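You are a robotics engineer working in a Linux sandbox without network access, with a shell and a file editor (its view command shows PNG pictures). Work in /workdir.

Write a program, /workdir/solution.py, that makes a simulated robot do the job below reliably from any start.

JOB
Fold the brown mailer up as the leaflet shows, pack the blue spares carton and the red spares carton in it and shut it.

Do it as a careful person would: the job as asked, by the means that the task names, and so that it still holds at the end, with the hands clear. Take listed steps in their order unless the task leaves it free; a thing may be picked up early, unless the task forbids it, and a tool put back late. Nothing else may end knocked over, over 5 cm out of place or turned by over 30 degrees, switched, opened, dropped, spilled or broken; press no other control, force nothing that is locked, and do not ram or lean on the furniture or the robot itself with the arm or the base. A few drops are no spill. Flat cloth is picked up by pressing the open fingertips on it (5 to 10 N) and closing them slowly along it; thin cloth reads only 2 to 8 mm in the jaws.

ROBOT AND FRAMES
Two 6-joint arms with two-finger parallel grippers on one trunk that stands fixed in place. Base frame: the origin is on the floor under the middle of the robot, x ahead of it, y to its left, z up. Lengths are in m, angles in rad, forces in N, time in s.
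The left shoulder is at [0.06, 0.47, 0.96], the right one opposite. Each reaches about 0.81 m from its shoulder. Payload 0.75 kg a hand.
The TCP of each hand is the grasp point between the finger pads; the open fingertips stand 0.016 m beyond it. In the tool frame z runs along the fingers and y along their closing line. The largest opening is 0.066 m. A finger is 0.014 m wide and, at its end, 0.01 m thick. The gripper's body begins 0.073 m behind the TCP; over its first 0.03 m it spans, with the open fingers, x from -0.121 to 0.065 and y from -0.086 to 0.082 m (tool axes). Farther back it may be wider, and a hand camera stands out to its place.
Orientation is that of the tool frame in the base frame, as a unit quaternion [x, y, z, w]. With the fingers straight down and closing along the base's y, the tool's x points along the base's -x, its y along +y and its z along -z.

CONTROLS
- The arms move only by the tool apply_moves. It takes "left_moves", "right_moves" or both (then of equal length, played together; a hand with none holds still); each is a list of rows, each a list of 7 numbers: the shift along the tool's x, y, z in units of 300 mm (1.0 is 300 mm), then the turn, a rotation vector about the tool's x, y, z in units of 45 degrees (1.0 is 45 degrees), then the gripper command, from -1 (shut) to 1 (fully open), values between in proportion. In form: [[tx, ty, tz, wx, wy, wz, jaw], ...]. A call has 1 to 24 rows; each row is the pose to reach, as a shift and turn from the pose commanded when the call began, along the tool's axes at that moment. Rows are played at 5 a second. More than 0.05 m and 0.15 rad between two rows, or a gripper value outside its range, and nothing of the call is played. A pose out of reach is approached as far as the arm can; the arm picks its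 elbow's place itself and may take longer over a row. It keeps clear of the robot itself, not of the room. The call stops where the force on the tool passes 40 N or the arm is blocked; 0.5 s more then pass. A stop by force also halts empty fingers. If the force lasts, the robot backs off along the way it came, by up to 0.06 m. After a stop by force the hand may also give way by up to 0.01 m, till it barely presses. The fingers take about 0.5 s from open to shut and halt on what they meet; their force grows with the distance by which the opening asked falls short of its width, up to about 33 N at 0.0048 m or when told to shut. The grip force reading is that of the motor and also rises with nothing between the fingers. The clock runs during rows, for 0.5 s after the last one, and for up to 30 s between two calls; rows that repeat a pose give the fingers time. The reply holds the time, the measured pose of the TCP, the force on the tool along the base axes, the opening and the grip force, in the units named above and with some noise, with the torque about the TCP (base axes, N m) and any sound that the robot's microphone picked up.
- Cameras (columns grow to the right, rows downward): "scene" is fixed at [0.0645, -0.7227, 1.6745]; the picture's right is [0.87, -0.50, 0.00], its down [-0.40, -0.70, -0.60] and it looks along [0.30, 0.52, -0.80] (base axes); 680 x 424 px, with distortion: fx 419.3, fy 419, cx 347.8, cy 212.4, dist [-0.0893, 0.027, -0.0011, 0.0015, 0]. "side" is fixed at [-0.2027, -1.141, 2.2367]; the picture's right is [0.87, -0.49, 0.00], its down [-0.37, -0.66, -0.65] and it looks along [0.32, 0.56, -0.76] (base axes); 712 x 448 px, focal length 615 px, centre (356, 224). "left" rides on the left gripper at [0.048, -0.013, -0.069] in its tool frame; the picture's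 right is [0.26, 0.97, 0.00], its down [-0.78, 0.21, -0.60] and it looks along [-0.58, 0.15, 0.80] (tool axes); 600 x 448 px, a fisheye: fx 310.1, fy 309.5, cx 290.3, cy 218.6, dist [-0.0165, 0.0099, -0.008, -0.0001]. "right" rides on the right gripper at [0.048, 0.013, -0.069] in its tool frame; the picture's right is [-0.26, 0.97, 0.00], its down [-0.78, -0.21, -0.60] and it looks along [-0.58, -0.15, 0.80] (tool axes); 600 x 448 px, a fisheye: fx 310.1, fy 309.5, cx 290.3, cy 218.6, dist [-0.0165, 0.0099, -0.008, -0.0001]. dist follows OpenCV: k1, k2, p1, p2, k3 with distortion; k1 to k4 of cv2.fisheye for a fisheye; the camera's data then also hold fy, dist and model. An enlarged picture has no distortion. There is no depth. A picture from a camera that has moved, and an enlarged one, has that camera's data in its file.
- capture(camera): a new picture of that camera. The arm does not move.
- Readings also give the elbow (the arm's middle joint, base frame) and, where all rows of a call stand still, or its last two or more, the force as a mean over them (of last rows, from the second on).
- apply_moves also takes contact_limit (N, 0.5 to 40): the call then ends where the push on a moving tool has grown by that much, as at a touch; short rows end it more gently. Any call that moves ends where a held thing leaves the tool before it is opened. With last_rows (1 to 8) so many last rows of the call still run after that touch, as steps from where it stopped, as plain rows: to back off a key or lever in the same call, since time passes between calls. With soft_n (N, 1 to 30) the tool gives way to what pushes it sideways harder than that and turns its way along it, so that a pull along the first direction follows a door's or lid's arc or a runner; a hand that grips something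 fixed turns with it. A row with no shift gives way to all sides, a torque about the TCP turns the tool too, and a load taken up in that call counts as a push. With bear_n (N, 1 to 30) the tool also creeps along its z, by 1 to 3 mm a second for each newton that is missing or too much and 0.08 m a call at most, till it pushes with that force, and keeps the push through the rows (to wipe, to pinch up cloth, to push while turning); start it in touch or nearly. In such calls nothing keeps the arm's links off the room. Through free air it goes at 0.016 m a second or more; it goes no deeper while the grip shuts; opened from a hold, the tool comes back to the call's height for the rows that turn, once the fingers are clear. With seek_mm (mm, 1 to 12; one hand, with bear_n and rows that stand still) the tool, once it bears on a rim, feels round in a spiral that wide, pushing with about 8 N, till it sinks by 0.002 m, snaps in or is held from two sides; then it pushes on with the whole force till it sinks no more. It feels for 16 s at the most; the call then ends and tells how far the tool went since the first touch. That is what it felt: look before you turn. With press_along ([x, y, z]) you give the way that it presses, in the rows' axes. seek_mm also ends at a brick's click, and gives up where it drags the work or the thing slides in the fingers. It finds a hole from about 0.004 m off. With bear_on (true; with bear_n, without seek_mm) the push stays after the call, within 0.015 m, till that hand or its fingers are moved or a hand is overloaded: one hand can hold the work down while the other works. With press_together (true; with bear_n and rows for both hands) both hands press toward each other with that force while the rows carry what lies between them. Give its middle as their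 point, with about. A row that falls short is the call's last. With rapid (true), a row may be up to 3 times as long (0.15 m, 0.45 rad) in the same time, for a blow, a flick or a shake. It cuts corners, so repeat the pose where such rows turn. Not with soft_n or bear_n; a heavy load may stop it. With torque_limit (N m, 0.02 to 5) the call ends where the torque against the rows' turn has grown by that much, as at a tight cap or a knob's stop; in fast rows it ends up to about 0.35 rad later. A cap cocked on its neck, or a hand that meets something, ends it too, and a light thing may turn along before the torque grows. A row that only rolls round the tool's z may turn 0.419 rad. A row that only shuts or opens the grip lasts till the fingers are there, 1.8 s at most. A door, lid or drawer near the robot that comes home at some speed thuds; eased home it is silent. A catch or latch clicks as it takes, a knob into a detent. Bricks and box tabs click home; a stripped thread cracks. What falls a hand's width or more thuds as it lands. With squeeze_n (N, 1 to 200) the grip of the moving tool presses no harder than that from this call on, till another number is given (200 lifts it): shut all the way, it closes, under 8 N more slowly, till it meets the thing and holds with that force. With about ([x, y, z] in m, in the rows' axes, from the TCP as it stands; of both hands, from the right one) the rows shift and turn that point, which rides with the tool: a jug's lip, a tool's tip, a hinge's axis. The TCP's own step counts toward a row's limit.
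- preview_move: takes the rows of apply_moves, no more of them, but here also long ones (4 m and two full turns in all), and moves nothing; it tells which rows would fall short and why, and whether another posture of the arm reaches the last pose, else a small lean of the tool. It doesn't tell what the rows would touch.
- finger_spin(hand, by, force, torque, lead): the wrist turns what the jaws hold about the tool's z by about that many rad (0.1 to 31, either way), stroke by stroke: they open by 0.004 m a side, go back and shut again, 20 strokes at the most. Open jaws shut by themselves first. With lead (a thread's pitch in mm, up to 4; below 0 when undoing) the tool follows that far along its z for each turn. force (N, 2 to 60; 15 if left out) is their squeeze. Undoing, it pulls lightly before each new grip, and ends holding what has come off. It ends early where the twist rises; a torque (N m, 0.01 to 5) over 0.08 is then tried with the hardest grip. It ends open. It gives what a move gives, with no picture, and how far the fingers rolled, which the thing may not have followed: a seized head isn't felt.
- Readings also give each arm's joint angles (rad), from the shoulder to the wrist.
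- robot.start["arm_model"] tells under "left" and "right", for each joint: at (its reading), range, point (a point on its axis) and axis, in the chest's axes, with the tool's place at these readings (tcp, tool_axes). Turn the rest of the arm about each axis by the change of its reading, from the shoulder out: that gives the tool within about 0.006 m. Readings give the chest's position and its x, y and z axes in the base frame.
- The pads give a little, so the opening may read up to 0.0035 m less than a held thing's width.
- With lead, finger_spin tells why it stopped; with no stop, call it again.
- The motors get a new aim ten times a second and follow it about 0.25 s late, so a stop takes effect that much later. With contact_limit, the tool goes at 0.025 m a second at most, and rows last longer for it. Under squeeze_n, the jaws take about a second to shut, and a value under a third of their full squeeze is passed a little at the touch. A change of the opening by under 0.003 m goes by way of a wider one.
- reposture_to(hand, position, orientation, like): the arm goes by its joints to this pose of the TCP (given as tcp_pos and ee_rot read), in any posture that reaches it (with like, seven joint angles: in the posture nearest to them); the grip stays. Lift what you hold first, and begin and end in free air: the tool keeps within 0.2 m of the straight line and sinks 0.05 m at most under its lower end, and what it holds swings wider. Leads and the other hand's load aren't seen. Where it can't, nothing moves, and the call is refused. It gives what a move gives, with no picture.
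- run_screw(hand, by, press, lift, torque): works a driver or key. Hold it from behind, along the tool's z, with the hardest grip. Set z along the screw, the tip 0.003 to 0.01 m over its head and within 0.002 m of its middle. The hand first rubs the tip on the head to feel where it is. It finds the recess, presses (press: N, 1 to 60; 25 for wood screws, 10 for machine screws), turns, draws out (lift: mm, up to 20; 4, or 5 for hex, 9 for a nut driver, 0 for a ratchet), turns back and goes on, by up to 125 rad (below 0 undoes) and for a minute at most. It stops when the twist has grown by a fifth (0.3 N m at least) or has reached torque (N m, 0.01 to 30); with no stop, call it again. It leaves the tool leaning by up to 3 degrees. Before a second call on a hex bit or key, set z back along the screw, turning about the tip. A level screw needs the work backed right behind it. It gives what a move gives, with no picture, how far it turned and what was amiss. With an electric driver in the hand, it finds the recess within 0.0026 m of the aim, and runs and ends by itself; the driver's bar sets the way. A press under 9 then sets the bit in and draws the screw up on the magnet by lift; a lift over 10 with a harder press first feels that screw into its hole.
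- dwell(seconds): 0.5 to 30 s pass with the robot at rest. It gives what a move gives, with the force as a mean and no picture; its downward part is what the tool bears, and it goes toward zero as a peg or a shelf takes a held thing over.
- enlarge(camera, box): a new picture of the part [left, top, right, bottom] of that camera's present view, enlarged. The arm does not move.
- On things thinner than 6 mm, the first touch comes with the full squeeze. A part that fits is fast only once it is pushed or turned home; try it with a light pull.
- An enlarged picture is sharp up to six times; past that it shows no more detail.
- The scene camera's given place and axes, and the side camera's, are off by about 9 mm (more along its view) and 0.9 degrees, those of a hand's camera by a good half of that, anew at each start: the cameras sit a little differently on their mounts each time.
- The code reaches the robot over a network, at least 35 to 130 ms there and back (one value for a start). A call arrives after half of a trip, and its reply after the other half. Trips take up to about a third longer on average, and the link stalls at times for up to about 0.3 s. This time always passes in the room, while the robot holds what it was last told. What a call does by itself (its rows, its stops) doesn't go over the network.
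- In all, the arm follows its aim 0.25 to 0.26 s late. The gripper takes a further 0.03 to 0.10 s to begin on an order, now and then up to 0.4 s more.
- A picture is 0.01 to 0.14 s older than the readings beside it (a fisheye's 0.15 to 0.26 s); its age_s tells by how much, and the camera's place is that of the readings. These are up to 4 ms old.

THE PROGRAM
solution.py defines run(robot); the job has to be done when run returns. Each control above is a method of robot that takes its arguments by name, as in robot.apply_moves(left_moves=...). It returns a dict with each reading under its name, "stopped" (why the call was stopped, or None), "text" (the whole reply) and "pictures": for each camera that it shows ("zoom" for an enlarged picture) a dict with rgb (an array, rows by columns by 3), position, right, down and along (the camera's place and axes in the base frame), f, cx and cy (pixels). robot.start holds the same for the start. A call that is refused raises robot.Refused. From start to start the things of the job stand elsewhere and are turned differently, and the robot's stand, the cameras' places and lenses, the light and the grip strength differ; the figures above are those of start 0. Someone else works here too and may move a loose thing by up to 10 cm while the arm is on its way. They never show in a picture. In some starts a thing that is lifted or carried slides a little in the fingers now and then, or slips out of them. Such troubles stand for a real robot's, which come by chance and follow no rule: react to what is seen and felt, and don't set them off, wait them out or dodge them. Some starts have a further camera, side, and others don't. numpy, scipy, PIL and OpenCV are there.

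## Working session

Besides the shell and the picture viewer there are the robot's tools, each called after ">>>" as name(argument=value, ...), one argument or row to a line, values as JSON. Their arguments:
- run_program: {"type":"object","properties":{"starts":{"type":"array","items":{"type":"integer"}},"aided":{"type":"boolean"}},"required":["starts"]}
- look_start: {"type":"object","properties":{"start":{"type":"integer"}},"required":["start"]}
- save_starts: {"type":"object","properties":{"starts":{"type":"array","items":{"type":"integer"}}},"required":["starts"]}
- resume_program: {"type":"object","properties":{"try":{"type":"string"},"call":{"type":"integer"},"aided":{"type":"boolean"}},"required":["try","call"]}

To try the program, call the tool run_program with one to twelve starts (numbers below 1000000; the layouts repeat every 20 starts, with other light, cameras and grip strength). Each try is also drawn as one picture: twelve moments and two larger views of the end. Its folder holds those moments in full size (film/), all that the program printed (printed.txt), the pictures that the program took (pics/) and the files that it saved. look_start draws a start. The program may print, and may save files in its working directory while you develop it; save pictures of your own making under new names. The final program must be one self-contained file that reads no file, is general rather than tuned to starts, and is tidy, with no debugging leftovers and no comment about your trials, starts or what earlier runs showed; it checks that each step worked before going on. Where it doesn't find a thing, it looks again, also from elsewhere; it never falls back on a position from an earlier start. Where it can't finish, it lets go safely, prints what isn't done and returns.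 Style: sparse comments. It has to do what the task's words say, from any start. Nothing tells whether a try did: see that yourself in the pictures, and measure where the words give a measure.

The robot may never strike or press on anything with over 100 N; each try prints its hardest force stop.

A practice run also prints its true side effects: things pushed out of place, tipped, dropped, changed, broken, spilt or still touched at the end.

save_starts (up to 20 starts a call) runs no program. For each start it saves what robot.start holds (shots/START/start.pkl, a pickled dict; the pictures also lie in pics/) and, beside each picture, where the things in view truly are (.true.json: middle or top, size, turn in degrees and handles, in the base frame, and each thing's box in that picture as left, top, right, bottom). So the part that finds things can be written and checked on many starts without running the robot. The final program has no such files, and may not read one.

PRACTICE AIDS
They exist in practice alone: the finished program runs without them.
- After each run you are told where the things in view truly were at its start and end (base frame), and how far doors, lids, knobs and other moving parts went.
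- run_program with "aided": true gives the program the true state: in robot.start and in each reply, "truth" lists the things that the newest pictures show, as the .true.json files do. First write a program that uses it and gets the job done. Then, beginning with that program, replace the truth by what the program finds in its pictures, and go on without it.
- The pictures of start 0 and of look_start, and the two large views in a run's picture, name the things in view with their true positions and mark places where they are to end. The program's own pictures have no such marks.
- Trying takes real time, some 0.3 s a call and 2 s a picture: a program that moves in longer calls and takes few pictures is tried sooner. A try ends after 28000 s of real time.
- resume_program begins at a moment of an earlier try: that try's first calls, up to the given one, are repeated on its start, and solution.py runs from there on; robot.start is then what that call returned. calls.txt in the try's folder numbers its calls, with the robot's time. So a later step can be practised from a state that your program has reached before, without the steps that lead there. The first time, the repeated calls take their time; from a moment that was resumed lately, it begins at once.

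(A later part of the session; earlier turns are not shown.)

```bash
cd /workdir; cat dev/ll.sh dev/s.sh; dev/ll.sh 074_start517 190 '== shut' | tail -60; cat dev/y4.py
```

```text
#!/bin/bash
# usage: ll.sh run [width] [from-regex]
d=$(ls -d /workdir/runs/$1* | head -1); echo $d; if [ -n "$3" ]; then sed -n "/$3/,\$p" $d/log.txt; else cat $d/log.txt; fi | grep -v CHECKPOINT | cut -c1-${2:-200}; tail -4 $d/printed.txt
#!/bin/bash
for d in $(ls -d /workdir/runs/$1*); do echo "$(basename $d): $(grep -E '^ >|^==|^FAILED|^DONE|stopped|BAD|TILT[0-9][0-9]' $d/log.txt | grep -v 'held thing left' | sed -E 's/^ > ([a-z_]+).*/\1/; s/^== (.*)/[\1]/; s/.*TEXT ([0-9]+) (stopped[^(]*\([a-z ]*\): [a-z ]{0,30}).*/<\1 \2>/; s/^## (o[0-9]+).*BAD.*/BAD:\1/; s/^## (o[0-9]+).*(TILT[0-9]+).*/\2/' | uniq -c | awk '{c=$1; $1=""; printf "%s%s", $0, (c>1? "*" c : "")}')"; done
/workdir/runs/074_start517
== shut
## o120 441 OK 0.60 at [373, 57, 8] moved [1, 1, 0]  err 0 -4 0 B=90 Lid=7 lW=103
## o121 445 OK 0.73 at [372, 58, 7] moved [-1, 1, 0]  err -1 -6 1 B=86(90) Lid=14(7) T=-3 lW=102
 > fold_wing -1
   w122 wing r [44.6, -78.3, 114.6] e [3.0, -4.2, -0.2] w 49.4 g 0.1 B=90 F=88 Lid=9 lFE=90 lI=99 lO=90 lTp=80 rBE=90 rI=98 rO=90 rTp=81 rW=111  | box err -1 -6 0.5 tilt 0
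   w123 wing flat r [45.8, -61.7, 117.8] e [4.2, -7.7, -3.1] w 6.1 g 6.7 F=88 Lid=8 lFE=89 lI=99 lO=90 lTp=80 rBE=89 rI=98 rO=90 rTp=81 rW=172  | box err 1 -4 1.5 tilt 0
   detour left [315.1, 60.9, 891.5]
   detour left [325.9, 253.7, 915.0]
## o124 456 OK 0.80 at [369, 63, 6] moved [-3, 5, -2]  err 1 -3 0 B=92 Lid=33 T=4 lW=102 rW=172
 > tuck_in 1 118
   w125 tuck l [12.2, -27.4, 132.8] e [2.8, 4.5, 5.0] w 60.5 g 3.3 B=91 F=88 Lid=35 T=100 lTp=80 lW=100 rBE=90 rFE=89 rI=98 rO=90 rTp=81 rW=171  | box err 12 2 -7.7 tilt 0
    holder r [19.2, -60.4, 105.6] e [4.2, -6.4, -4.4] w 5.3 g 5.5 B=91 F=88 Lid=35 T=100 lTp=80 lW=100 rBE=90 rFE=89 rI=98 rO=90 rTp=81 rW=171  | box err 12 2 -7.7 tilt 0
   w126 in l [-6.0, -22.5, 83.1] e [5.7, 5.2, -1.5] w 60.3 g 2.8 B=91 F=88 Lid=69 T=112 lTp=80 lW=100 rBE=90 rFE=89 rI=98 rO=90 rTp=81 rW=172  | box err 17 -0 -13.7 tilt 0
    holder r [-2.6, -58.2, 78.6] e [3.2, -4.2, -5.8] w 5.3 g 5.1 B=91 F=88 Lid=69 T=112 lTp=80 lW=100 rBE=90 rFE=89 rI=98 rO=90 rTp=81 rW=172  | box err 17 -0 -13.7 tilt 0
## o127 467 OK 0.69 at [383, 64, -8] moved [14, 1, -13]  err 1 -2 -0 B=92 Lid=70 T=92(101) lW=110(100) rW=172
 > shut_lid 1
   TEXT 470 stopped in row 11 (right hand): the held thing left the tool; the commanded pose is now the measured one
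   w128 free l [-21.4, 1.3, 84.7] e [-5.3, -2.7, -2.4] w 0.0 g 25.5 B=91 F=83 Lid=74 T=98 lBE=90 lFE=90 lI=99 lO=90 lTp=80 lW=100 rTp=81 rW=103  | box err -6 -30 -1.4 tilt 0
!!!! FAULT ('stop', 'shut', 'free')
   w129 STOPPED injected l [-21.4, 1.3, 84.7] e [-5.3, -2.7, -2.4] w 0.0 g 25.5 B=91 F=83 Lid=74 T=98 lBE=90 lFE=90 lI=99 lO=90 lTp=80 lW=100 rTp=81 rW=103  | box err -6 -30 -1.4 tilt 0
   detour right [338.3, -129.4, 917.8]
   detour left [362.0, 68.5, 824.8]
## o130 491 OK 0.70 at [369, 40, -7] moved [-14, -24, 1]  err 2 -4 -0 B=89 Lid=76 T=86 lW=120(100) rW=174(103)
## o131 495 OK 0.70 at [369, 41, -7] moved [0, 1, 0]  err 2 -5 0 B=89 F=88(82) Lid=75 T=86(97) lW=122(100) rW=174(103)
 > fold_wing -1
   w132 STOPPED a pose is out of reach of the right arm l [-24.7, 88.4, 62.5] e [-2.3, -0.9, -1.1] w 0.0 g 23.6 B=91 F=83 Lid=74 T=98 lBE=90 lFE=90 lI=99 lO=90 lTp=80 lW=100 rTp=82 rW=103  |
   detour right [336.6, -133.2, 911.9]
   detour left [355.6, 131.4, 802.6]
## o133 507 OK 0.69 at [369, 40, -7] moved [0, -1, 0]  err 2 -4 -0 B=90 Lid=75 T=87 lW=122(100) rW=172(103)
## o134 511 OK 0.72 at [369, 41, -7] moved [0, 1, 0]  err 2 -5 -0 B=89 F=88(82) Lid=75 T=87(97) lW=123(100) rW=172(103)
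 > fold_wing -1
   w135 STOPPED a pose is out of reach of the right arm l [-22.0, 90.3, 62.2] e [-0.1, 0.8, -1.5] w 0.0 g 23.6 B=91 F=83 Lid=73 T=98 lBE=90 lFE=90 lI=98 lO=90 lTp=81 lW=100 rTp=82 rW=103  | 
   detour right [327.5, -156.9, 916.4]
   detour left [357.7, 133.0, 802.2]
## o136 523 OK 0.69 at [368, 40, -7] moved [0, -1, 0]  err 2 -4 -0 B=90 Lid=75 T=88 lW=121(100) rW=174(103)
## o137 527 OK 0.71 at [368, 40, -7] moved [0, 0, 0]  err 2 -4 -0 B=90 F=88(82) Lid=75 T=88(97) lW=123(100) rW=174(103)
 > fold_wing -1
   w138 STOPPED a pose is out of reach of the right arm l [-23.1, 90.3, 61.6] e [-1.1, 0.6, -2.1] w 0.0 g 23.2 B=91 F=83 Lid=73 T=98 lBE=90 lFE=91 lI=98 lO=90 lTp=81 lW=100 rTp=82 rW=103  | 
   detour right [325.2, -152.9, 914.9]
   detour left [356.1, 132.4, 801.6]
## o139 539 OK 0.70 at [368, 40, -7] moved [0, 0, 0]  err 2 -4 -0 B=90 Lid=74 T=88 lW=121(100) rW=172(103)
## o140 543 OK 0.71 at [368, 40, -7] moved [0, 0, 0]  err 2 -4 -0 B=89 F=88(82) Lid=74 T=88(97) lW=123(100) rW=172(103)
 > fold_wing -1
   w141 STOPPED a pose is out of reach of the right arm l [-21.9, 91.3, 61.5] e [-0.2, 1.7, -2.1] w 0.0 g 25.5 B=91 F=83 Lid=73 T=98 lBE=90 lFE=90 lI=98 lO=90 lTp=81 lW=100 rTp=82 rW=103  | 
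   detour right [325.4, -158.5, 917.5]
   detour left [357.2, 133.2, 801.6]
## o142 555 OK 0.70 at [368, 39, -7] moved [0, -1, 0]  err 2 -3 -0 B=90 Lid=74 T=88 lW=121(100) rW=174(103)
FAILED the right wing could not be folded t 1242.8
   detour left [373.7, 240.4, 917.6]
   detour right [325.6, -153.8, 915.7]
FAILED shut the right wing could not be folded
save=lambda *a:None
class Faulty(Dev):
    step=''; done=(); fault=None
    def once(j,name):
        if j.fault[0]==name and j.step==j.fault[1] and not j.done: j.done=True; log('!!!! FAULT',j.fault); return True
    def bring(j,goal):
        if j.once('moved'):
            d=np.array(j.fault[2])*[.001,.001,np.pi/180]; super().bring(goal+d); j.place=j.place-d
        else: super().bring(goal)
    def drag(j,goal):
        if j.once('blank'): j.place=j.place-np.array(j.fault[2])*[.001,.001,np.pi/180]
        super().drag(goal)
    def shift(j,goal):
        if j.once('box'): j.place=j.place-np.array(j.fault[2])*[.001,.001,np.pi/180]
        super().shift(goal)
    def stow(j,c,h,v):
        if j.once('carton'): j.cartons[c]=j.cartons[c]-np.array(j.fault[2])*[.001,.001,np.pi/180]
        super().stow(c,h,v)
    def move(j,ways,carrying=False):
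        if carrying and len(ways[RIGHT])>5 and (j.fault[0]!='drop' or len(j.packed)==j.fault[3]) and j.once('drop'):
            w=ways[RIGHT][:j.fault[2]]; super().move({RIGHT:w},True); super().move({RIGHT:[Waypoint(jaw=OPEN)]*4+[Waypoint(jaw=SHUT)]*4}); j.arm[RIGHT].rebase(); return False
        return super().move(ways,carrying)
    def tuck_in(j,side,most):
        if j.once('short'): most=60
        super().tuck_in(side,most)
    def trace(j,side,tag,pic=False):
        super().trace(side,tag,pic)
        if tag==j.fault[-1] and j.once('stop'):
            for a in j.arm.values(): a.astray=True
            raise Stopped('injected')
def run(robot):
    j=begin(robot,Faulty); t=[t for t in robot.start['truth'] if t['name']=='brown mailer'][0]['centre']
    F={(.338,.092):('blank','start_back',(60,-70,10)),(.308,.064):('moved','raise_back',(20,-70,0)),(.404,.206):('box','pack',(-50,50,0)),
       (.354,.132):('carton','pack',(-40,70,20)),(.316,.060):('drop','pack',8,0),(.386,.131):('drop','pack',14,1),(.351,.015):('short','shut'),
       (.434,.153):('stop','shut','tuck'),(.347,.131):('stop','lock_right','over'),(.394,.075):('moved','turn_in_wing',(0,70,0)),(.370,.008):('stop','shut','free')}
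    j.fault=F[min(F,key=lambda k:np.hypot(k[0]-t[0],k[1]-t[1]))]; steps=j.steps()
    def wrap_(s):
        def f(): j.step=s.__name__; s()
        f.__name__=s.__name__; return f
    j.steps=lambda:[(w,wrap_(s)) for w,s in steps]
    j.go()
```

```bash
cd /workdir; cat src/g_pack.py src/c_model.py
```

```text
# ---------------------------------------------------------------- the cartons

GRASP_LEAN = 15
SURE = 0.45
SWING_SPOT = np.array([0.41, -0.15])


def holding(spot, z, heading):
    """The pose of fingertips that hold a carton with its middle over this spot."""
    R = turn([0, 0, heading]) @ stance(180, GRASP_LEAN)
    return pose(R, [*(spot + 0.0065 * R[:2, 2]), z])


class Packer(Folder):
    """Finds, slides, picks and stows the cartons."""

    def __init__(self, robot):
        super().__init__(robot)
        self.cartons = {}
        self.packed = {}

    def inside(self, place):
        u, v, _ = carry(inverse(self.base), [*place[:2], self.table]) * 1000
        return bool(self.locked) and abs(u) < 53 and abs(v) < 90

    def note_carton(self, colour, sights):
        """Notes where a carton lies: on the table by its place, in the mailer by its (u, v, yaw)."""
        share, place = max((seek_carton(sight, colour, self.table, self.poses) for sight in sights), key=lambda fit: fit[0])
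        if share > SURE and self.inside(place):
            self.cartons.pop(colour, None)
            self.packed[colour] = np.r_[carry(inverse(self.base), [*place[:2], 0])[:2], place[2] - self.place[2]]
        elif share > SURE:
            self.packed.pop(colour, None)
            self.cartons[colour] = place
        return share > SURE

    def find_carton(self, colour):
        """Looks for a carton with one camera after another, and from several places."""
        if self.note_carton(colour, [self.see(RIGHT)]):
            return
        for side, middle in ((RIGHT, (0.55, -0.1)), (LEFT, (0.55, 0.12)), (RIGHT, self.place[:2]), (LEFT, self.place[:2]),
                             (RIGHT, (0.62, -0.2)), (RIGHT, (0.3, -0.15)), (LEFT, (0.4, 0.3))):
            spot = Waypoint(self.stand_by(side, np.array(middle), 0.25, out=0.1), OPEN, None)
            self.move({side: self.way_in(side, spot) + [Waypoint()] * 2})
            found = self.note_carton(colour, [self.see(side)]) or self.note_carton(colour, [self.capture('scene')])
            self.go_home(side)
            if found:
                return
        raise Failed('the %s carton was not found' % colour)

    def obstacles(self, colour):
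        others = [carton_points(other, place, self.table) for other, place in self.cartons.items() if other != colour]
        return np.vstack([PATTERN.skin(self.poses), *others])

    def hover(self, side, colour, aim, jaw):
        """Goes over the carton and looks; False if it is no longer there. `aim` gives the fingers' pose on it."""
        self.move({side: self.way_in(side, Waypoint(backed(aim(), 120), OPEN)) + [Waypoint(backed(aim(), 60))] * 3})
        for _ in range(2):
            before = self.cartons[colour]
            if not self.note_carton(colour, [self.see(side)]) or colour not in self.cartons:
                break
            shift = apart(before, self.cartons[colour]) * [1, 1, 0]
            if np.linalg.norm(shift) > 0.035 or abs(np.sin(self.cartons[colour][2] - before[2])) > 0.3:
                self.go_home(side)
                return False
            self.move({side: [Waypoint(backed(aim(), 45), jaw)] * 3})
            if np.linalg.norm(shift) < 0.012:
                return True
        self.go_home(side)
        self.find_carton(colour)
        return False

    def free_spots(self, start):
        """Places on the table for a carton, the nearest first; toward the table's edge only those seen to be bare."""
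        spots = np.mgrid[0.28:0.645:0.012, -0.2:0.31:0.012].reshape(2, -1).T
        ring = np.pad(spots, ((0, 0), (0, 1)), constant_values=self.table)[:, None] + 0.045 * np.array(
            [[cosd(a), sind(a), 0] for a in range(0, 360, 30)])
        bare = np.max([sight.at(sight.bare, sight.pixels(ring), 0) for sight in self.sights] + [np.zeros(ring.shape[:2])], 0)
        spots = spots[(spots[:, 1] >= min(start[1], -0.11)) | (bare.min(1) > 0.5)]
        return spots[np.argsort(np.linalg.norm(spots - start, axis=1))]

    def from_right(self, spots):
        return np.linalg.norm(spots - self.arm[RIGHT].shoulder[:2], axis=-1)

    def top_of(self, place):
        return np.r_[place[:2], self.table + 0.018]

    def plan_slide(self, colour, wanted):
        """The hand, its stance and the nearest wanted spot to which it can slide the carton; or None."""
        start, things = self.cartons[colour][:2], self.obstacles(colour)
        low = cKDTree(things[things[:, 2] < self.table + 0.025, :2])
        spots = self.free_spots(start)
        spots = spots[wanted(spots) & (low.query(spots)[0] > 0.045)]
        spots = spots[low.query(np.linspace(start, spots, 40))[0].min(0, initial=1) > min(0.042, low.query(start)[0] - 0.002)]
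        for side in sorted(SIDES, key=lambda side: np.linalg.norm(start - self.arm[side].shoulder[:2])):
            around = [np.vstack([things[things[:, 2] > self.table + 0.01], carry(self.arm[-side].aim, HULL * 1.15)])] * 4
            stance_to = lambda spot: self.pad_stance(side, np.linspace(self.top_of(start), self.top_of(spot), 4), around, 66)
            if stance_to(start) is not None:
                for spot in spots[np.linalg.norm(spots - self.arm[side].shoulder[:2], axis=1) < 0.72][:60:2]:
                    R = stance_to(spot)
                    if R is not None:
                        return side, R, spot
        return None

    def slide(self, colour, wanted):
        """Tries to slide a carton to one of the wanted spots; False if there is no way."""
        plan = self.plan_slide(colour, wanted)
        if plan:
            self.slide_to(colour, *plan)
        return bool(plan)

    def slide_to(self, colour, side, R, spot):
        if not self.hover(side, colour, lambda: on_top(self.top_of(self.cartons[colour]), R), SHUT):
            return
        start = self.cartons[colour][:2]
        path = np.linspace(self.top_of(start), self.top_of(spot), int(np.linalg.norm(spot - start) / 0.012) + 2)
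        self.press_along({side: path}, {side: R}, 5.5)
        self.cartons[colour] = np.r_[spot, self.cartons[colour][2]]
        self.move({side: [Waypoint(jaw=OPEN)] * 4})
        seen = self.note_carton(colour, [self.see(side)])
        self.go_home(side)
        if not seen:
            self.find_carton(colour)

    def grasping(self, colour, heading):
        """Fingers across the carton's short side, leaning along it toward this heading."""
        return holding(self.cartons[colour][:2], self.table + 0.005, heading)

    def over(self, u, v, z, less=0.0):
        return holding(carry(self.base, [u / 1000, v / 1000, 0])[:2], self.table + z / 1000, self.place[2] - less)

    def route(self, grasp, v):
        """The poses that carry a carton from its grasp to over its place in the mailer, turning it the way the wrist can."""
        arm, entry = self.arm[RIGHT], self.over(-30, -165, 84, 0.35)
        bearing = lambda way: np.arctan2(way[1], way[0])
        start = bearing(grasp[:2, 2]) + bearing(SWING_SPOT - arm.shoulder[:2]) - bearing(grasp[:3, 3] - arm.shoulder)
        q, change = arm.posture(grasp), wrap(bearing(entry[:2, 2]) - start)
        if q is not None and abs(q[5] - change) > np.pi:
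            change -= 2 * np.pi * np.sign(change)
        swing = [holding(SWING_SPOT, self.table + 0.035, heading) for heading in np.linspace(start, start + change, 12)]
        return [raised(grasp, 30), *swing, entry, self.over(-10, v, 84), self.over(-7, v, 24)]

    def plan_pick(self, colour, v):
        """A heading with which the right hand can pick the carton as it lies, and carry it; or None."""
        things, yaw = self.obstacles(colour), self.cartons[colour][2]
        headings = yaw + np.radians([0, 180, 8, -8, 188, 172])
        for heading in sorted(headings, key=lambda h: 20 * abs(np.sin(h - yaw)) - np.cos(h - self.place[2])):
            grasp = self.grasping(colour, heading)
            route = self.route(grasp, v)
            way = [A @ nudge(between(A, B) * share) for A, B in zip(route, route[1:-2]) for share in (0.3, 0.6, 1)]
            if (all(hand_gap(tip, 45, things) > 8 for tip in way)
                    and all(hand_gap(backed(grasp, mm), 62, things) > 6 for mm in (0, 60, 120))
                    and self.arm[RIGHT].reaches(backed(grasp, 120), grasp, *route)):
                return heading
        return None

    def stow(self, colour, heading, v):
        """Picks the carton and sets it down in the mailer; if it slips, it is sought where it has landed."""
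        arm, width = self.arm[RIGHT], CARTONS[colour][1]
        aim = lambda: self.grasping(colour, heading)
        holds = lambda: arm.width > 0.012
        if not self.hover(RIGHT, colour, aim, (width + 21) / 33 - 1):
            return
        self.move({RIGHT: [Waypoint(raised(aim(), 18), step=12), Waypoint(aim(), step=5), Waypoint()] + [Waypoint(jaw=SHUT)] * 5})
        self.trace(RIGHT, 'grasp', True)
        route = self.route(aim(), v)
        ways = ([Waypoint(route[0], step=8)], [Waypoint(tip, step=16) for tip in route[1:]], [Waypoint(self.over(-7, v, 10), step=4), Waypoint()])
        placed = all(holds() and self.move({RIGHT: way}, carrying=True) for way in ways) and holds()
        self.trace(RIGHT, 'carry', True)
        self.move({RIGHT: [Waypoint(jaw=min((max(width, arm.width * 1000) + 12) / 33 - 1, OPEN))] * 4})
        self.move({RIGHT: [self.rise(RIGHT, 15, step=5), self.rise(RIGHT, max(95 - self.where(RIGHT)[2], 15), step=15)] + [Waypoint(jaw=OPEN)] * 3})
        seen = self.note_carton(colour, [self.see(RIGHT)])
        for u, aside in ((-35, -25), (-20, 30)):
            if placed and not seen:
                self.move({RIGHT: [Waypoint(self.over(u, v + aside, 105))] * 3})
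                seen = self.note_carton(colour, [self.see(RIGHT)])
        self.way_out[RIGHT] = [Waypoint(pose(p=self.base[:3, :3] @ [-0.01, 0, 0.05]) @ arm.aim)]
        self.go_home(RIGHT)
        if not seen:
            self.find_carton(colour)
        if placed and colour in self.packed:
            self.packed[colour][1] = v / 1000
# ---------------------------------------------------------------- the mailer's shape

CARD = 0.003
CARTONS = {'blue': np.array([56, 40, 17]), 'red': np.array([50, 36, 17])}
WHITE_BAND = [(0, 0), (1, 0), (1, 0.38), (0, 0.38)]
BLACK_TEXT = [(0.15, 0.11), (0.85, 0.11), (0.85, 0.26), (0.15, 0.26)]
LETTERING = [(0.11, 0.55), (0.89, 0.55), (0.89, 0.75), (0.11, 0.75)]


def mirrored(half):
    return half + [(u, -v) for u, v in half[::-1] if v]


def cut_panels():
    """Each panel's name, parent, direction from its crease, the crease's place, and outline."""
    ear = [(55, 90), (106.5, 90), (106, 111.5), (91, 137.5), (59.5, 137.5), (55, 133)]
    notch = [(-98.5, 0), (-99.9, 5.2), (-103.7, 9.1), (-109, 10.5)]
    tuck = [(209.4, 78.2), (240, 78.2), (248, 76.7), (255, 72.2), (259.5, 65.7), (261, 57.8)]
    panels = [
        ('base', None, None, 0, mirrored([(-51.5, 93.3), (51.5, 93.3)])),
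        ('front', 'base', (-1, 0), 51.5, mirrored(notch + [(-109, 90.5), (-51.5, 90.5)])),
        ('back', 'base', (1, 0), 51.5, mirrored([(51.5, 90.5), (109.6, 90.5)])),
        ('lid', 'back', (1, 0), 109.6, mirrored([(109.6, 83), (209.4, 83)])),
        ('tuck', 'lid', (1, 0), 209.4, mirrored(tuck))]
    for side in SIDES:
        for name, parent, crease, outline in [
                ('front ear', 'front', 90, [(-u, v) for u, v in ear]),
                ('back ear', 'back', 90, ear),
                ('outer', 'base', 93.3, [(-53, 93.3), (53, 93.3), (53, 151.1), (-53, 151.1)]),
                ('top', ('outer', side), 151.1, [(-48.5, 151.1), (48.5, 151.1), (48.2, 158), (-48.2, 158)]),
                ('inner', ('top', side), 158, [(-48.2, 158), (48.2, 158), (45.5, 214), (9.5, 214), (7.5, 217.6),
                                               (-7.5, 217.6), (-9.5, 214), (-45.5, 214)]),
                ('wing', 'lid', 82, [(113, 82), (202.8, 82), (186, 131.5), (155, 131.5), (137, 120.5),
                                     (123.5, 108), (116, 96.6)])]:
            panels.append(((name, side), parent, (0, side), crease, [(u, v * side) for u, v in outline]))
    return panels


class Pattern:
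    """The flat pattern as a map of panels, with points along every panel's edges and inside it."""

    def __init__(self):
        self.panels = cut_panels()
        self.names = [panel[0] for panel in self.panels]
        self.map = np.full((1200, 1200), -1, np.int16)
        for k, panel in enumerate(self.panels):
            cv2.fillPoly(self.map, [np.round(np.array(panel[4]) * 2 + 600).astype(np.int32)], k)
        points, normals, owners = [], [], []
        for k, panel in enumerate(self.panels):
            corners = np.array(panel[4], float)
            sense = np.sign(cv2.contourArea(corners.astype(np.float32), True))
            for a, b in zip(corners, np.roll(corners, -1, 0)):
                length = np.linalg.norm(b - a)
                for s in np.linspace(2, length - 2, int(length / 4) + 1) if length > 7 else []:
                    points.append([*(a + (b - a) * s / length) / 1000, 0])
                    normals.append(np.array([b[1] - a[1], a[0] - b[0], 0]) * sense / length)
                    owners.append(k)
        self.points, self.normals, self.owners = np.array(points), np.array(normals), np.array(owners)
        self.cut = self.panel_at(self.points + self.normals * 0.0012) < 0

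    def panel_at(self, points):
        index = np.clip(np.round(points[..., :2] * 2000 + 600), 0, 1199).astype(int)
        return self.map[index[..., 1], index[..., 0]]

    def fold(self, base, angles):
        """The poses of all panels, for the base's pose on the table and the creases' angles."""
        poses = {None: base @ pose(p=(0, 0, CARD / 2))}
        for name, parent, way, crease, _ in self.panels:
            poses[name] = poses[parent]
            if angles.get(name):
                R = turn(np.array([way[1], -way[0], 0]) * np.radians(angles[name]))
                pivot = np.array([*way, 0]) * crease / 1000
                poses[name] = poses[parent] @ pose(R, pivot - R @ pivot)
        return np.array([poses[name] for name in self.names])

    def skin(self, poses, spacing=0.008):
        """Points all over the folded card."""
        flat = np.mgrid[-0.108:0.262:spacing, -0.216:0.217:spacing, 0:1].reshape(3, -1).T
        owners = self.panel_at(flat)
        T = poses[owners[owners >= 0]]
        return np.einsum('nij,nj->ni', T[:, :3, :3], flat[owners >= 0]) + T[:, :3, 3]

    def first_hit(self, poses, eye, points):
        """For rays from the eye through the points: the panel met first, and at what share of the way."""
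        R, t = poses[:, :3, :3], poses[:, :3, 3]
        origin = np.einsum('kji,kj->ki', R, eye - t)
        rays = (points - eye) @ R
        share = -origin[:, None, 2] / np.where(np.abs(rays[..., 2]) < 1e-9, 1e-9, rays[..., 2])
        own = self.panel_at(origin[:, None] + rays * share[..., None]) == np.arange(len(poses))[:, None]
        share = np.where(own & (share > 0), share, np.inf)
        return np.where(np.isfinite(share.min(0)), share.argmin(0), -1), share.min(0)

    def edge_places(self, poses, index, faces):
        T = poses[self.owners[index]]
        return np.einsum('nij,nj->ni', T[:, :3, :3], self.points[index] + faces[:, None] * [0, 0, CARD / 2]) + T[:, :3, 3]

    def family(self, name):
        """The numbers of a panel and of all that hang on it."""
        names = [name]
        for panel in self.panels:
            if panel[1] in names:
                names.append(panel[0])
        return [self.names.index(name) for name in names]

    def visible_edges(self, poses, eye, focal, panels=None):
        """The edge points that show: index, face, whether card lies behind, place, way out, way along."""
        index = np.flatnonzero(np.isin(self.owners, range(len(poses)) if panels is None else panels))
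        R = poses[self.owners[index], :3, :3]
        out, up = np.einsum('nij,nj->ni', R, self.normals[index]), R[:, :, 2]
        ray = eye - self.edge_places(poses, index, np.zeros(len(index)))
        distance = np.linalg.norm(ray, axis=1)
        facing, cut = (ray * up).sum(1) / distance, self.cut[index]
        band = cut * (ray * out).sum(1) / distance * CARD * focal / distance
        lying = np.abs(up[:, 2]) > 0.8
        far = (band > 0) & ~lying
        P = self.edge_places(poses, index, np.sign(facing) * np.where(far, -1, 1))
        inside = self.first_hit(poses, eye, P - out * 0.002)[1]
        behind, outside = self.first_hit(poses, eye, P + out * 0.004)
        free = (np.minimum(inside, outside) > 1 - 0.006 / distance) & (np.abs(facing) > 0.15 * lying)
        on_card = (behind >= 0) & ~(lying & (band > 1.2))
        use = free & ((behind < 0) | np.where(on_card, cut & (outside > 1 + 0.008 / distance), True))
        faces = np.sign(facing) * np.where(far & (on_card | (out[:, 2] > 0.6)), -1, 1)
        P = self.edge_places(poses, index, faces)
        return index[use], faces[use], on_card[use], P[use], unit(out + up * (faces * ~lying * (band <= 0) - np.sign(facing) * far)[:, None])[use], np.cross(up, out)[use]


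PATTERN = Pattern()
```

```bash
cd /workdir; cat src/d_sight.py; cat dev/h.py dev/f.py dev/all.py
```

```text
# ---------------------------------------------------------------- pictures

class Sight:
    """A picture with its camera's pose and the colour measures used on it."""

    def __init__(self, picture):
        self.lens = picture
        self.focal = picture['f']
        axes = Rotation.from_matrix(np.column_stack([picture[k] for k in ('right', 'down', 'along')])).as_matrix()
        self.pose = self.given = pose(axes, picture['position'])
        rgb = cv2.GaussianBlur(picture['rgb'].astype(np.float32), (0, 0), 0.7)
        low, high = rgb.min(2), rgb.max(2)
        pale = (high - low < 0.22 * high) & (high > 70) & (high < 250)
        if pale.sum() > 500:
            white = np.median(rgb[pale & (low >= np.median(low[pale]))], 0)
            rgb = np.minimum(rgb / white, 255 / white.max()) * white.mean()
        self.rgb = rgb
        self.light = rgb.mean(2)
        self.brown = rgb[..., 0] - rgb[..., 2]
        self.shade = -np.log(self.light + 10)
        self.card, self.bare = self.kinds()
        dark = ((self.light < 0.36 * np.percentile(self.light, 90)) & (self.brown < 18)).astype(np.uint8)
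        self.blocked = cv2.dilate(cv2.morphologyEx(dark, cv2.MORPH_OPEN, np.ones((9, 9))), np.ones((9, 9)))

    def pixels(self, points, camera=None):
        q = carry(inverse(self.pose if camera is None else camera), points)
        lens = self.lens
        depth = np.maximum(q[..., 2], 1e-6)
        x, y = q[..., 0] / depth, q[..., 1] / depth
        if lens.get('model') == 'fisheye':
            r = np.hypot(q[..., 0], q[..., 1]) + 1e-12
            t = np.minimum(np.arctan2(r, q[..., 2]), 1.4)
            bent = t * np.polyval([*lens['dist'][::-1], 1], t * t)
            x, y = q[..., 0] * bent / r, q[..., 1] * bent / r
        elif lens.get('dist') is not None:
            k1, k2, p1, p2, k3 = lens['dist']
            r2 = np.minimum(x * x + y * y, 2.0)
            gain = np.polyval([k3, k2, k1, 1], r2)
            x, y = x * gain + 2 * p1 * x * y + p2 * (r2 + 2 * x * x), y * gain + p1 * (r2 + 2 * y * y) + 2 * p2 * x * y
        return np.stack([lens['f'] * x + lens['cx'], lens.get('fy', lens['f']) * y + lens['cy']], -1)

    @staticmethod
    def at(image, pixels, beyond=np.nan):
        return map_coordinates(image, [pixels[..., 1], pixels[..., 0]], order=1, cval=beyond, output=np.float32)

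    def kinds(self):
        """Masks of what looks like card and what looks like the bare table."""
        red, green, blue = np.moveaxis(self.rgb, 2, 0)
        tint = self.brown / (self.light + 10)
        card = (tint > 0.2) & (tint < 0.85) & (red - green < 0.62 * self.brown) & (red > green)
        table = (self.rgb.max(2) - self.rgb.min(2) < 0.14 * self.light) & (self.light > 0.45 * np.percentile(self.light, 90))
        return card.astype(np.float32), table.astype(np.float32)

    def hue(self, colour):
        """How surely each pixel has a carton's colour."""
        red, green, blue = np.moveaxis(self.rgb, 2, 0)
        if colour == 'blue':
            return np.clip(((blue - red) / (np.minimum(blue, 110) + 15) - 0.12) / 0.22, 0, 1) * (blue - green > 0.15 * (blue - red))
        return np.clip(((red - green) / (np.minimum(red, 150) + 15) - 0.14) / 0.22, 0, 1) * (green - blue < 0.25 * (red - green))

    def edges(self, poses, reach, camera=None, panels=None):
        """Seeks the card's edges within `reach` pixels of where they should be."""
        camera = self.pose if camera is None else camera
        seen = PATTERN.visible_edges(poses, camera[:3, 3], self.focal, panels)
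        keep = self.at(self.blocked, self.pixels(seen[3], camera), 1) < 0.01
        index, faces, on_card, P, out, along = (a[keep] for a in seen)
        spot = self.pixels(P, camera)
        along = unit(self.pixels(P + along * 0.0005, camera) - spot + 1e-9)
        normal = along[:, ::-1] * [-1, 1]
        normal *= np.sign((normal * (self.pixels(P + out * 0.0005, camera) - spot)).sum(1))[:, None]
        steps = np.arange(-reach - 1.5, reach + 1.6, 0.5)
        line = spot[:, None] + normal[:, None] * steps[:, None]
        profile = np.zeros(line.shape[:2])
        for image, chosen, wide in ((self.brown, ~on_card, 1), (self.shade, on_card, 2)):
            profile[chosen] = np.mean([self.at(image, line[chosen] + along[chosen, None] * k) for k in (-wide, 0, wide)], 0)
        on_card = on_card[:, None]
        fall = (profile[:, :-6] - profile[:, 6:]) / np.where(on_card, 1.3, np.abs(profile[:, :-6]) + 25)
        slope = profile[:, 1:-5] - profile[:, 5:-1]
        clear = self.at(self.blocked, line[:, 3:-3], 1) < 0.01
        slope, fall = np.nan_to_num(slope) * clear, np.nan_to_num(fall) * clear
        best = np.clip((slope * (1 - 0.4 * (steps[3:-3] / reach) ** 2)).argmax(1), 1, slope.shape[1] - 2)
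        n = np.arange(len(best))
        a, b, c = slope[n, best - 1], slope[n, best], slope[n, best + 1]
        shift = steps[best + 3] + 0.5 * np.clip(0.5 * (a - c) / np.minimum(a - 2 * b + c, -1e-6), -1, 1)
        return dict(index=index, faces=faces, found=spot + normal * shift[:, None], normal=normal, shift=shift,
                    clear=fall[n, best] > np.where(on_card[:, 0], 0.12, 0.22), bare=self.at(self.bare, spot - 6 * normal, 0))

    def misfit(self, edges, poses, camera=None):
        spots = self.pixels(PATTERN.edge_places(poses, edges['index'], edges['faces']), camera)
        return ((spots - edges['found']) * edges['normal']).sum(1)[edges['clear']]


def refine(sights, build, spread, reaches, panels=None):
    """Fits parameters, each 0 +- its spread, to the card's edges; build gives the panels' and cameras' poses."""
    x, spread = np.zeros(len(spread)), np.asarray(spread, float)
    for reach in reaches:
        poses, cameras = build(x * spread)
        edges = [s.edges(poses, reach, c, panels) for s, c in zip(sights, cameras)]

        def misfit(y):
            poses, cameras = build(y * spread)
            return np.concatenate([s.misfit(e, poses, c) for s, e, c in zip(sights, edges, cameras)])

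        r = misfit(x)
        J = np.column_stack([(misfit(x + d * 0.01) - r) * 100 for d in np.eye(len(x))])
        step = np.zeros(len(x))
        for scale in np.geomspace(reach / 2, max(0.6, reach / 8), 5):
            weight = 0.5 / (1 + ((r + J @ step) / scale) ** 2) / max(1.0, reach / 6)
            information = J.T @ (J * weight[:, None]) + np.eye(len(x))
            step = -np.linalg.solve(information, J.T @ (weight * r) + x)
        x = x + step
    return x * spread, information / np.outer(spread, spread)


def agreement(sight, poses, camera=None, panels=None):
    """How many of the edge points that should show lie on an edge, and how many should show."""
    edges = sight.edges(poses, 3, camera, panels)
    return int((edges['clear'] & (np.abs(edges['shift']) < 1.8)).sum()), len(edges['index'])


def evidence(sights, poses, panels=None):
    """Grows with the edges found where these poses put them, and falls with those that are missing."""
    found = [sight.edges(poses, 3, None, panels) for sight in sights]
    return sum((e['clear'] * (1 - (e['shift'] / 4.5) ** 2) - 0.4 - e['bare']).sum() for e in found)


def seek_blank(sight, table, yaws):
    """The flat blank's rough (x, y, yaw) as this picture alone has it."""
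    cell = 0.004
    xs, ys = np.arange(-0.15, 1.05, cell), np.arange(-0.7, 0.8, cell)
    grid = np.stack([*np.meshgrid(xs, ys), np.full((len(ys), len(xs)), table)], -1)
    card, bare = (sight.at(mask, sight.pixels(grid), 0) for mask in (sight.card, sight.bare))
    span = np.arange(-75, 76) * cell
    patch = np.stack([*np.meshgrid(span, span), np.zeros((151, 151))], -1)
    best = (-np.inf, None)
    for yaw in yaws:
        inside = (PATTERN.panel_at(patch @ turn([0, 0, yaw])) >= 0).astype(np.float32)
        ring = cv2.dilate(inside, np.ones((11, 11))) - inside
        score = (cv2.matchTemplate(card, 0.5 * inside - 0.3 * ring, cv2.TM_CCORR)
                 + cv2.matchTemplate(bare, ring - inside, cv2.TM_CCORR))
        _, top, _, (i, j) = cv2.minMaxLoc(score)
        if top > best[0]:
            best = (top, np.array([xs[i + 75], ys[j + 75], yaw]))
    return best[1]


def camera_over_blank(sight, place, table):
    """The camera's pose in the flat blank's frame and how sure that is, or None."""
    base = flat_pose(*place, table)
    poses = PATTERN.fold(base, {})
    six, information = refine([sight], lambda six: (poses, [sight.pose @ nudge(six)]),
                              [0.02] * 3 + [0.08] * 3, (24, 20, 16, 12, 8, 5, 3, 3))
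    camera = sight.pose @ nudge(six)
    good, count = agreement(sight, poses, camera)
    if good < 110 or good < 0.55 * count:
        return None
    return inverse(base) @ camera, information


def carton_points(colour, place, floor, count=5):
    """A grid of points on a carton's top, and then on its bottom."""
    across = np.linspace(-0.5, 0.5, count)
    shares = np.array([(u, v, z) for z in (1, 0) for v in across for u in across])
    return carry(flat_pose(*place, floor), shares * CARTONS[colour] / 1000)


def fit_carton(sight, colour, floor, middle, mailer):
    """Fits the carton's coloured faces near a place; gives how well they match, and its (x, y, yaw)."""
    eye, top = sight.pose[:3, 3], floor + CARTONS[colour][2] / 1000
    span = np.arange(-70, 71) / 1000
    patch = np.stack([*np.meshgrid(middle[0] + span, middle[1] + span), np.full((141, 141), top)], -1)
    pixels = sight.pixels(patch)
    seen = sight.at(sight.hue(colour), pixels, 0)
    hidden = PATTERN.first_hit(mailer, eye, patch.reshape(-1, 3))[1].reshape(141, 141) < 1
    known = (seen > 0.5) | ((sight.at(sight.blocked, pixels, 1) < 0.01) & ~hidden)

    light = sight.at(sight.light, pixels, 0)
    printed = np.abs(light / (cv2.GaussianBlur(light, (0, 0), 2.5) + 1) - 1) * known * (seen < 0.3)

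    def drawn(place, text=False):
        corners = carton_points(colour, place, floor, 2) - eye
        spots = ((eye + corners * (top - eye[2]) / corners[:, 2:])[:, :2] - middle) * 1000 + 70
        face = lambda shares: spots[0] + np.array(shares) @ (spots[1:3] - spots[0])
        image = np.zeros((141, 141), np.uint8)
        for polygon, value in [(face(BLACK_TEXT), 255)] if text else [(spots, 255), (face(WHITE_BAND), 0), (face(LETTERING), 100)]:
            cv2.fillConvexPoly(image, cv2.convexHull(np.round(polygon * 16).astype(np.int32)), value, cv2.LINE_AA, 4)
        return image.astype(np.float32) / 255

    def match(place):
        whole = drawn(place)
        shown = whole * known
        return np.minimum(shown, seen).sum() / max(np.maximum(shown, seen).sum(), 0.6 * whole.sum(), 1)

    centre = lambda image: np.array([image.sum(0) @ span, image.sum(1) @ span]) / (image.sum() + 1e-6)
    found = []
    for yaws in np.radians(np.arange(0, 360, 12)).reshape(6, -1):
        place = max((np.r_[middle + centre(seen) - centre(drawn([*middle, yaw])), yaw] for yaw in yaws), key=match)
        best = match(place)
        for size in (4, 4, 2, 2, 1, 1, 0.5):
            for step in np.vstack([np.eye(3), -np.eye(3)]) * [0.001, 0.001, 0.03] * size:
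                share = match(place + step)
                if share > best:
                    best, place = share, place + step
        found.append((best + min(np.average(printed, weights=drawn(place, True) + 1e-9), 0.12), best, *place))
    return max(found)[1], np.array(max(found)[2:])


def seek_carton(sight, colour, floor, mailer):
    """The best fit of a carton anywhere on the table."""
    xs, ys = np.arange(0.18, 0.82, 0.004), np.arange(-0.36, 0.42, 0.004)
    grid = np.stack([*np.meshgrid(xs, ys), np.full((len(ys), len(xs)), floor + 0.012)], -1)
    seen = sight.at(sight.hue(colour), sight.pixels(grid), 0)
    blob = cv2.GaussianBlur(seen, (0, 0), 4) - 1.5 * cv2.GaussianBlur(seen, (0, 0), 11)
    found = [(0.0, None)]
    for _ in range(3):
        _, most, _, (i, j) = cv2.minMaxLoc(blob)
        if most > 0.1:
            found.append(fit_carton(sight, colour, floor, grid[j, i, :2], mailer))
            cv2.circle(blob, (i, j), 12, 0, -1)
    return max(found, key=lambda fit: fit[0])


class Shape:
    """The mailer's place on the table and its creases' angles."""

    def __init__(self, place, table, angles, locked=()):
        self.place, self.table, self.angles, self.locked = np.array(place, float), table, dict(angles), locked

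    def poses(self, shift=(0, 0, 0), angles=()):
        return PATTERN.fold(flat_pose(*(self.place + shift), self.table), {**self.angles, **dict(angles)})

    def settle(self, sights, spreads, reaches, panels=None):
        """Fits the place, and the creases named in spreads."""
        def bent(x):
            return {name: self.angles[name] + more for name, more in zip(spreads, x[3:])}

        x, _ = refine(sights, lambda x: (self.poses(x[:3], bent(x)), [None] * len(sights)),
                      [0.01, 0.01, 0.08, *spreads.values()], reaches, panels)
        self.place, self.angles = self.place + x[:3], {**self.angles, **bent(x)}

    def scan(self, sights, name, low, high):
        """Tries a crease at all angles in a range."""
        family = PATTERN.family(name)
        reach = np.ptp(PATTERN.points[np.isin(PATTERN.owners, family)] @ [*PATTERN.panels[family[0]][2], 0])
        tried = np.arange(low, high, max(0.17 / reach, 1.3))
        scores = [evidence(sights, self.poses(angles={name: angle}), family) for angle in tried]
        self.angles[name] = float(tried[np.argmax(scores - 2 * ((tried - tried.mean()) / (high - low)) ** 2)])

    def rough_places(self, sights):
        """The places nearby where the mailer, folded as it is, would cover the most card."""
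        skin = PATTERN.skin(PATTERN.fold(np.eye(4), self.angles), 0.016)
        shifts = np.mgrid[-0.17:0.171:0.01, -0.17:0.171:0.01, 0:1].reshape(3, -1).T
        found = []
        for yaw in self.place[2] + np.radians(np.arange(-36, 37, 4)):
            points = carry(flat_pose(*self.place[:2], yaw, self.table), skin) + shifts[:, None]
            score = sum(s.at(s.card - 2 * s.bare, s.pixels(points), 0).sum(1) for s in sights)
            found.append((score.max(), *(self.place[:2] + shifts[score.argmax(), :2]), yaw))
        return [np.array(place[1:]) for place in sorted(found, reverse=True)[:3]]

    def fit(self, sights, unsure):
        """Fits all that is bent; unsure gives ranges for creases that may have gone far. Gives the share of edges found."""
        loose = {k for name in unsure for k in PATTERN.family(name)}
        firm = sorted(set(range(len(PATTERN.names))) - loose)
        self.settle(sights, {}, (20, 12, 6), firm)
        for name, span in unsure.items():
            self.scan(sights, name, *span)
        self.settle(sights, {name: 5 for name in self.angles if name not in self.locked}, (12, 8, 5, 3))
        good, count = np.sum([agreement(sight, self.poses()) for sight in sights], 0)
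        return good / max(count, 120)

    def follow(self, sights, unsure):
        """The shape that fits these pictures, and how well; sought farther off if the mailer has been moved."""
        shapes = [Shape(self.place, self.table, self.angles, self.locked)]
        shares = [shapes[0].fit(sights, unsure)]
        if shares[0] < 0.6:
            shapes += [Shape(place, self.table, self.angles, self.locked) for place in self.rough_places(sights)]
            shares += [shape.fit(sights, unsure) for shape in shapes[1:]]
        return shapes[np.argmax(shares)], max(shares)


# ---- dev harness
import pickle, time as _time
LOG=open('log.txt','a')
def log(*a):
    f=lambda x: np.round(x,1).tolist() if isinstance(x,np.ndarray) else (round(float(x),2) if isinstance(x,(float,np.floating)) else x)
    print(*[f(x) for x in a],file=LOG,flush=True)
SHORT={'front wall':'F','back wall':'B','lid':'Lid','tuck flap':'T','lid tuck':'T','left':'l','right':'r','front ear':'FE','back ear':'BE','outer wall':'O','wall top':'Tp','inner wall':'I','lid wing':'W'}
def short(n):
    n=n.replace('brown mailer ','')
    for k in sorted(SHORT,key=len,reverse=True): n=n.replace(k,SHORT[k])
    return n.replace(' ','')
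class Spy:
    def __init__(s,robot): s.job=None; s.r=robot; s.start=robot.start; s.Refused=robot.Refused; s.n=0; s.truth={}; s.pics=[]; s.t=0; s.tt=-1; s.moved=True
    def __getattr__(s,name):
        def call(**kw):
            s.n+=1; r=getattr(s.r,name)(**kw); s.t=r.get('time',s.t)
            if r.get('truth'):
                if s.t!=s.tt and name in('capture','enlarge') and s.moved: s.truth={}; s.moved=False
                if name in('capture','enlarge'): s.truth.update({short(t['name']):t for t in r['truth']})
                else: s.truth={short(t['name']):t for t in r['truth']}; s.moved=True
            if name=='enlarge' and 'heard' in r['text']: log('   HEARD in enlarge',s.n); s.job.clicks+=1
            if name in('apply_moves','reposture_to'):
                extra=[l for l in r['text'].split('\n') if not l.startswith(('stops so far','time','left_','right_','chest','left joints','right joints'))]
                if extra: log('   TEXT',s.n,' | '.join(extra)[:300])
            return r
        return call
def tstr(job):
    T=job.robot.truth; m=T.get('brownmailer')
    out=' '.join('%s=%d'%(k,round(t['now'])) for k,t in sorted(T.items()) if 'now' in t and abs(t['now'])>1.5)
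    if m and job.place is not None:
        out+='  | box err %.0f %.0f %.1f tilt %s'%(*((np.array(m['centre'][:2])-job.place[:2])*1000),np.degrees(wrap(np.radians(m['yaw']+90)-job.place[2])),m['tilt'])
    return out
def watch(job,name,at=None,size=0.5,cam='scene'):
    at=getattr(job,'focus',(30,0,50)) if at is None else at; size=getattr(job,'size',size)
    S=job.cams[cam]; P=carry(job.base,np.array(at)/1000); uv=S.pixels(P); w=size*S.focal/np.linalg.norm(P-S.pose[:3,3])/2
    Hh,W=S.light.shape
    p=job.robot.enlarge(camera=cam,box=[int(b) for b in (max(0,uv[0]-w),max(0,uv[1]-w*.62),min(W,uv[0]+w),min(Hh,uv[1]+w*.62))])['pictures']['zoom']
    cv2.imwrite(name+'.png',p['rgb'][:,:,::-1]); job.lastpic=name
def hand(job,side,name):
    S=job.see(side); cv2.imwrite(name+'.png',S.lens['rgb'][:,:,::-1]); pickle.dump((S.lens,S.pose,job.robot.truth,job.place,job.table),open(name+'.pkl','wb')); log('##',name,job.robot.n,tstr(job)); return S
def st(job,side,tag=''):
    a=job.arm[side]; B=job.base[:3,:3]
    log('  ',tag,a.name[0],'tip',job.where(side),'err',B.T@(a.tip-a.aim)[:3,3]*1000,'F',B.T@a.force,'w',a.width*1000,'q',np.degrees(a.joints).round().astype(int).tolist())
def sa(job,side,tag=''):
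    a=job.arm[side]; B=job.base[:3,:3]
    log('  ',job.__dict__.pop('lastpic',''),tag,a.name[0],job.where(side),'e',B.T@(a.tip-a.aim)[:3,3]*1000,'w',a.width*1000,'g',job.reply.get(a.name+'_finger_force'),tstr(job))
def snap(job):
    m=job.robot.truth.get('brownmailer')
    if m: job.place=np.array([*m['centre'][:2],np.radians(m['yaw']+90)])
def save(job,name):
    d={k:v for k,v in job.__dict__.items() if k not in('robot','arm','cams','sights')}; d['way_out']={s:[tuple(p) for p in w] for s,w in job.way_out.items()}
    pickle.dump((d,{s:a.__dict__ for s,a in job.arm.items()},{k:c.lens for k,c in job.cams.items()},job.robot.n),open('ck_'+name+'.pkl','wb')); log('CHECKPOINT',name,'call',job.robot.n,'t',job.robot.t)
def begin(robot,cls):
    job=cls(Spy(robot)); job.robot.job=job; job.cams={k:Sight(p) for k,p in robot.start['pictures'].items()}; return job
def load(robot,cls,run,name):
    import glob
    d,arms,cams,n=pickle.load(open(glob.glob('/workdir/runs/%s*/ck_%s.pkl'%(run,name))[0],'rb'))
    job=cls.__new__(cls); job.__dict__.update(d); job.robot=Spy(robot); job.robot.n=n; job.robot.job=job; job.arm={}
    for s,a in arms.items(): job.arm[s]=Arm.__new__(Arm); job.arm[s].push=np.zeros(3); job.arm[s].astray=False; job.arm[s].__dict__.update(a)
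    job.way_out={s:[Waypoint(*p) for p in w] for s,w in d.get('way_out',{1:[],-1:[]}).items()}
    job.cams={k:Sight(p) for k,p in cams.items()}; return job
KEYS={'F':'front','B':'back','Lid':'lid','T':'tuck'}
for _s,_c in((LEFT,'l'),(RIGHT,'r')):
    for _k,_n in dict(FE='front ear',BE='back ear',O='outer',Tp='top',I='inner',W='wing').items(): KEYS[_c+_k]=(_n,_s)
def tang(job):
    for k,t in job.robot.truth.items():
        if k in KEYS: job.angles[KEYS[k]]=t['now']
def loc(job,name,*sides):
    S=[]
    for s in sides:
        S.append(job.see(s)); tang(job); cv2.imwrite(name+NAME[s][0]+'.png',S[-1].lens['rgb'][:,:,::-1])
    pickle.dump(([(x.lens,x.pose) for x in S],dict(job.angles),job.place,job.table,job.robot.truth),open(name+'.pkl','wb'))
    free=[n for n in ('back',) if job.angles.get(n,0)>5 and 'B' not in job.robot.truth]; best=None
    for b in ((0,-12,12) if free else (0,)):
        A=lambda x:{**job.angles,**{n:job.angles[n]+b+a for n,a in zip(free,x[3:])}}
        build=lambda x:(PATTERN.fold(flat_pose(*(job.place+x[:3]),job.table),A(x)),[None]*len(S))
        d,_=refine(S,build,[.01,.01,.08]+[8]*len(free),(20,12,8,5,3)); g=[agreement(x,build(d)[0]) for x in S]
        if best is None or sum(a for a,_ in g)>best[0]: best=(sum(a for a,_ in g),d,A(d),g)
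    _,d,job.angles,g=best; d=d[:3]; job.place=job.place+d
    log('##',name,job.robot.n,'moved',d*[1000,1000,57.3],g,'back',job.angles.get('back',0.),tstr(job))
DRY=False
def look(j,name,*sides):
    loc(j,name,*sides)
def chain(B,L,T,r=209.5):
    p=np.array([51.5,1.5]); a=0
    for ang,ln in ((B,58.1),(L,99.8),(T,51.6)):
        a+=ang; d=min(ln,r); p=p+d*np.array([cosd(a),sind(a)]); r-=d
        if r<=0: break
    return p,a
def touch(j,P,n,R,force=0,step=30,jaw=None):
    n=np.array(n,float); k=R.T@n
    tip=np.array(P)+1.5*n+R@np.array([7*np.tanh(k[0]*6),9*np.tanh(k[1]*6),0])
    return j.at(*tip,R,jaw,step,-force*n)
def run_way(j,side,way,n=4,tag=''):
    for k in range(0,len(way),n):
        j.move({side:way[k:k+n]}); sa(j,side,tag)
def sweep(*a): pass
INV={v:k for k,v in KEYS.items()}
TRUE={}
def cstr(j):
    o=''
    for c in CARTONS:
        t=j.robot.truth.get(c+'sparescarton')
        if t: o+=' %s[%.0f %.0f %.0f %.0f t%s]'%(c[0],*np.array(t['centre'])*1000,t['yaw'],t.get('tilt'))
    return o
class Dev(Job):
    k=0; fakes={}
    def trace(j,side,tag,pic=False):
        if DRY: return
        if pic:
            j.k+=1; mine=tag in('slid','grasp','carry')
            watch(j,'w%03d'%j.k,at=j.where(side) if mine else None,size=.3 if mine else .45)
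        sa(j,side,tag+(cstr(j) if pic and mine else ''))
    def observe(j,*sides,unsure={}):
        if DRY:
            j.sights=[]
            for n,(a,b) in unsure.items(): j.angles[n]=j.fake(n)
            return True
        j.k+=1; watch(j,'w%03d'%j.k,size=.5); before=(dict(j.angles),j.place); t=_time.process_time()
        ok=super().observe(*sides,unsure=unsure); name='o%03d'%j.k; T=j.robot.truth
        for s,x in zip(sides,j.sights): cv2.imwrite(name+NAME[s][0]+'.png',x.lens['rgb'][:,:,::-1])
        pickle.dump(([(x.lens,x.pose) for x in j.sights],before[0],before[1],j.table,T,unsure,set(j.locked)),open(name+'.pkl','wb'))
        m=T.get('brownmailer'); err=' err %.0f %.0f %.0f'%(*((np.array(m['centre'][:2])-j.place[:2])*1000),np.degrees(wrap(np.radians(m['yaw']+90)-j.place[2])))+(' TILT%s'%m['tilt'] if m['tilt'] else '') if m else ''
        show=[n for n in KEYS.values() if n not in j.locked or abs(T.get(INV[n],{'now':j.angles[n]})['now']-j.angles[n])>5]
        log('##',name,j.robot.n,'OK' if ok else 'BAD','%.2f'%j.share,'at',(j.place*[1000,1000,57.3]).round().astype(int).tolist(),'moved',(apart(before[1],j.place)*[1000,1000,57.3]).round().astype(int).tolist(),err,' '.join('%s=%d%s'%(INV[n],round(a),'(%d)'%T[INV[n]]['now'] if INV[n] in T and abs(T[INV[n]]['now']-a)>3.5 else '') for n,a in sorted([(n,j.angles.get(n,0)) for n in show],key=lambda x:INV[x[0]]) if abs(a)>2.5 or abs(T.get(INV[n],{'now':0})['now'])>3.5))
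        return ok
    def note_carton(j,colour,sights):
        if DRY:
            if colour not in j.packed: j.cartons.setdefault(colour,TRUE[colour])
            return True
        ok=super().note_carton(colour,sights); t=j.robot.truth.get(colour+'sparescarton'); j.k+=1
        if len(sights)==1: cv2.imwrite('c%03d.png'%j.k,sights[0].lens['rgb'][:,:,::-1])
        pickle.dump(([(x.lens,x.pose) for x in sights],colour,j.place,j.table,dict(j.angles),t),open('c%03d.pkl'%j.k,'wb'))
        log('   c%03d'%j.k,colour,ok,*((('in' if colour in j.packed else ''),({**j.cartons,**j.packed}[colour]*[1000,1000,57.3]).round(),)if ok else()),'true',t and (np.array(t['centre'])*1000,t['yaw'],t.get('tilt')))
        return ok
    def go(j,first=None,last=None):
        steps=[s for _,s in j.steps()]; names=[s.__name__ for s in steps]
        for s in steps[names.index(first) if first else 0:names.index(last)+1 if last else None]:
            if s.__name__ not in(first,'get_ready'): save(j,s.__name__)
            log('==',s.__name__)
            try: s()
            except Failed as e:
                log('FAILED',str(e),'t',j.robot.t); print('FAILED',s.__name__,e)
                with suppress(Failed): j.stand_clear()
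                return False
        log('DONE t',j.robot.t,'calls',j.robot.n); return True
for _n in('drag','shift','slide_to','stow','find_carton','lift_lid','lift_front','fold_front','fold_back','fold_ear','right_wall','lift_side','roll_side','pinch_side','fold_wing','tuck_in','shut_lid'):
    def _w(n):
        f=getattr(Job,n)
        def g(j,*a): log(' >',n,*[(x*1000 if x.ndim==1 else 'f%d/l%d'%(np.degrees(np.arctan2(-x[1,0],-x[0,0])),np.degrees(np.arcsin(-x[2,0])))) if isinstance(x,np.ndarray) else x for x in a]); return f(j,*a)
        return g
    setattr(Dev,_n,_w(_n))
def dev(robot,run,name):
    j=load(robot,Dev,run,name); j.sights=[]
    for k,v in dict(locked=set(),cartons={},packed={},hold=None).items(): j.__dict__.setdefault(k,v)
    return j

_above=Arm.above
def _ab(a,tip,h):
    log('   detour',a.name,tip[:3,3]*1000); return _above(a,tip,h)
Arm.above=_ab
def run(robot):
    j=begin(robot,Dev); j.go()
```

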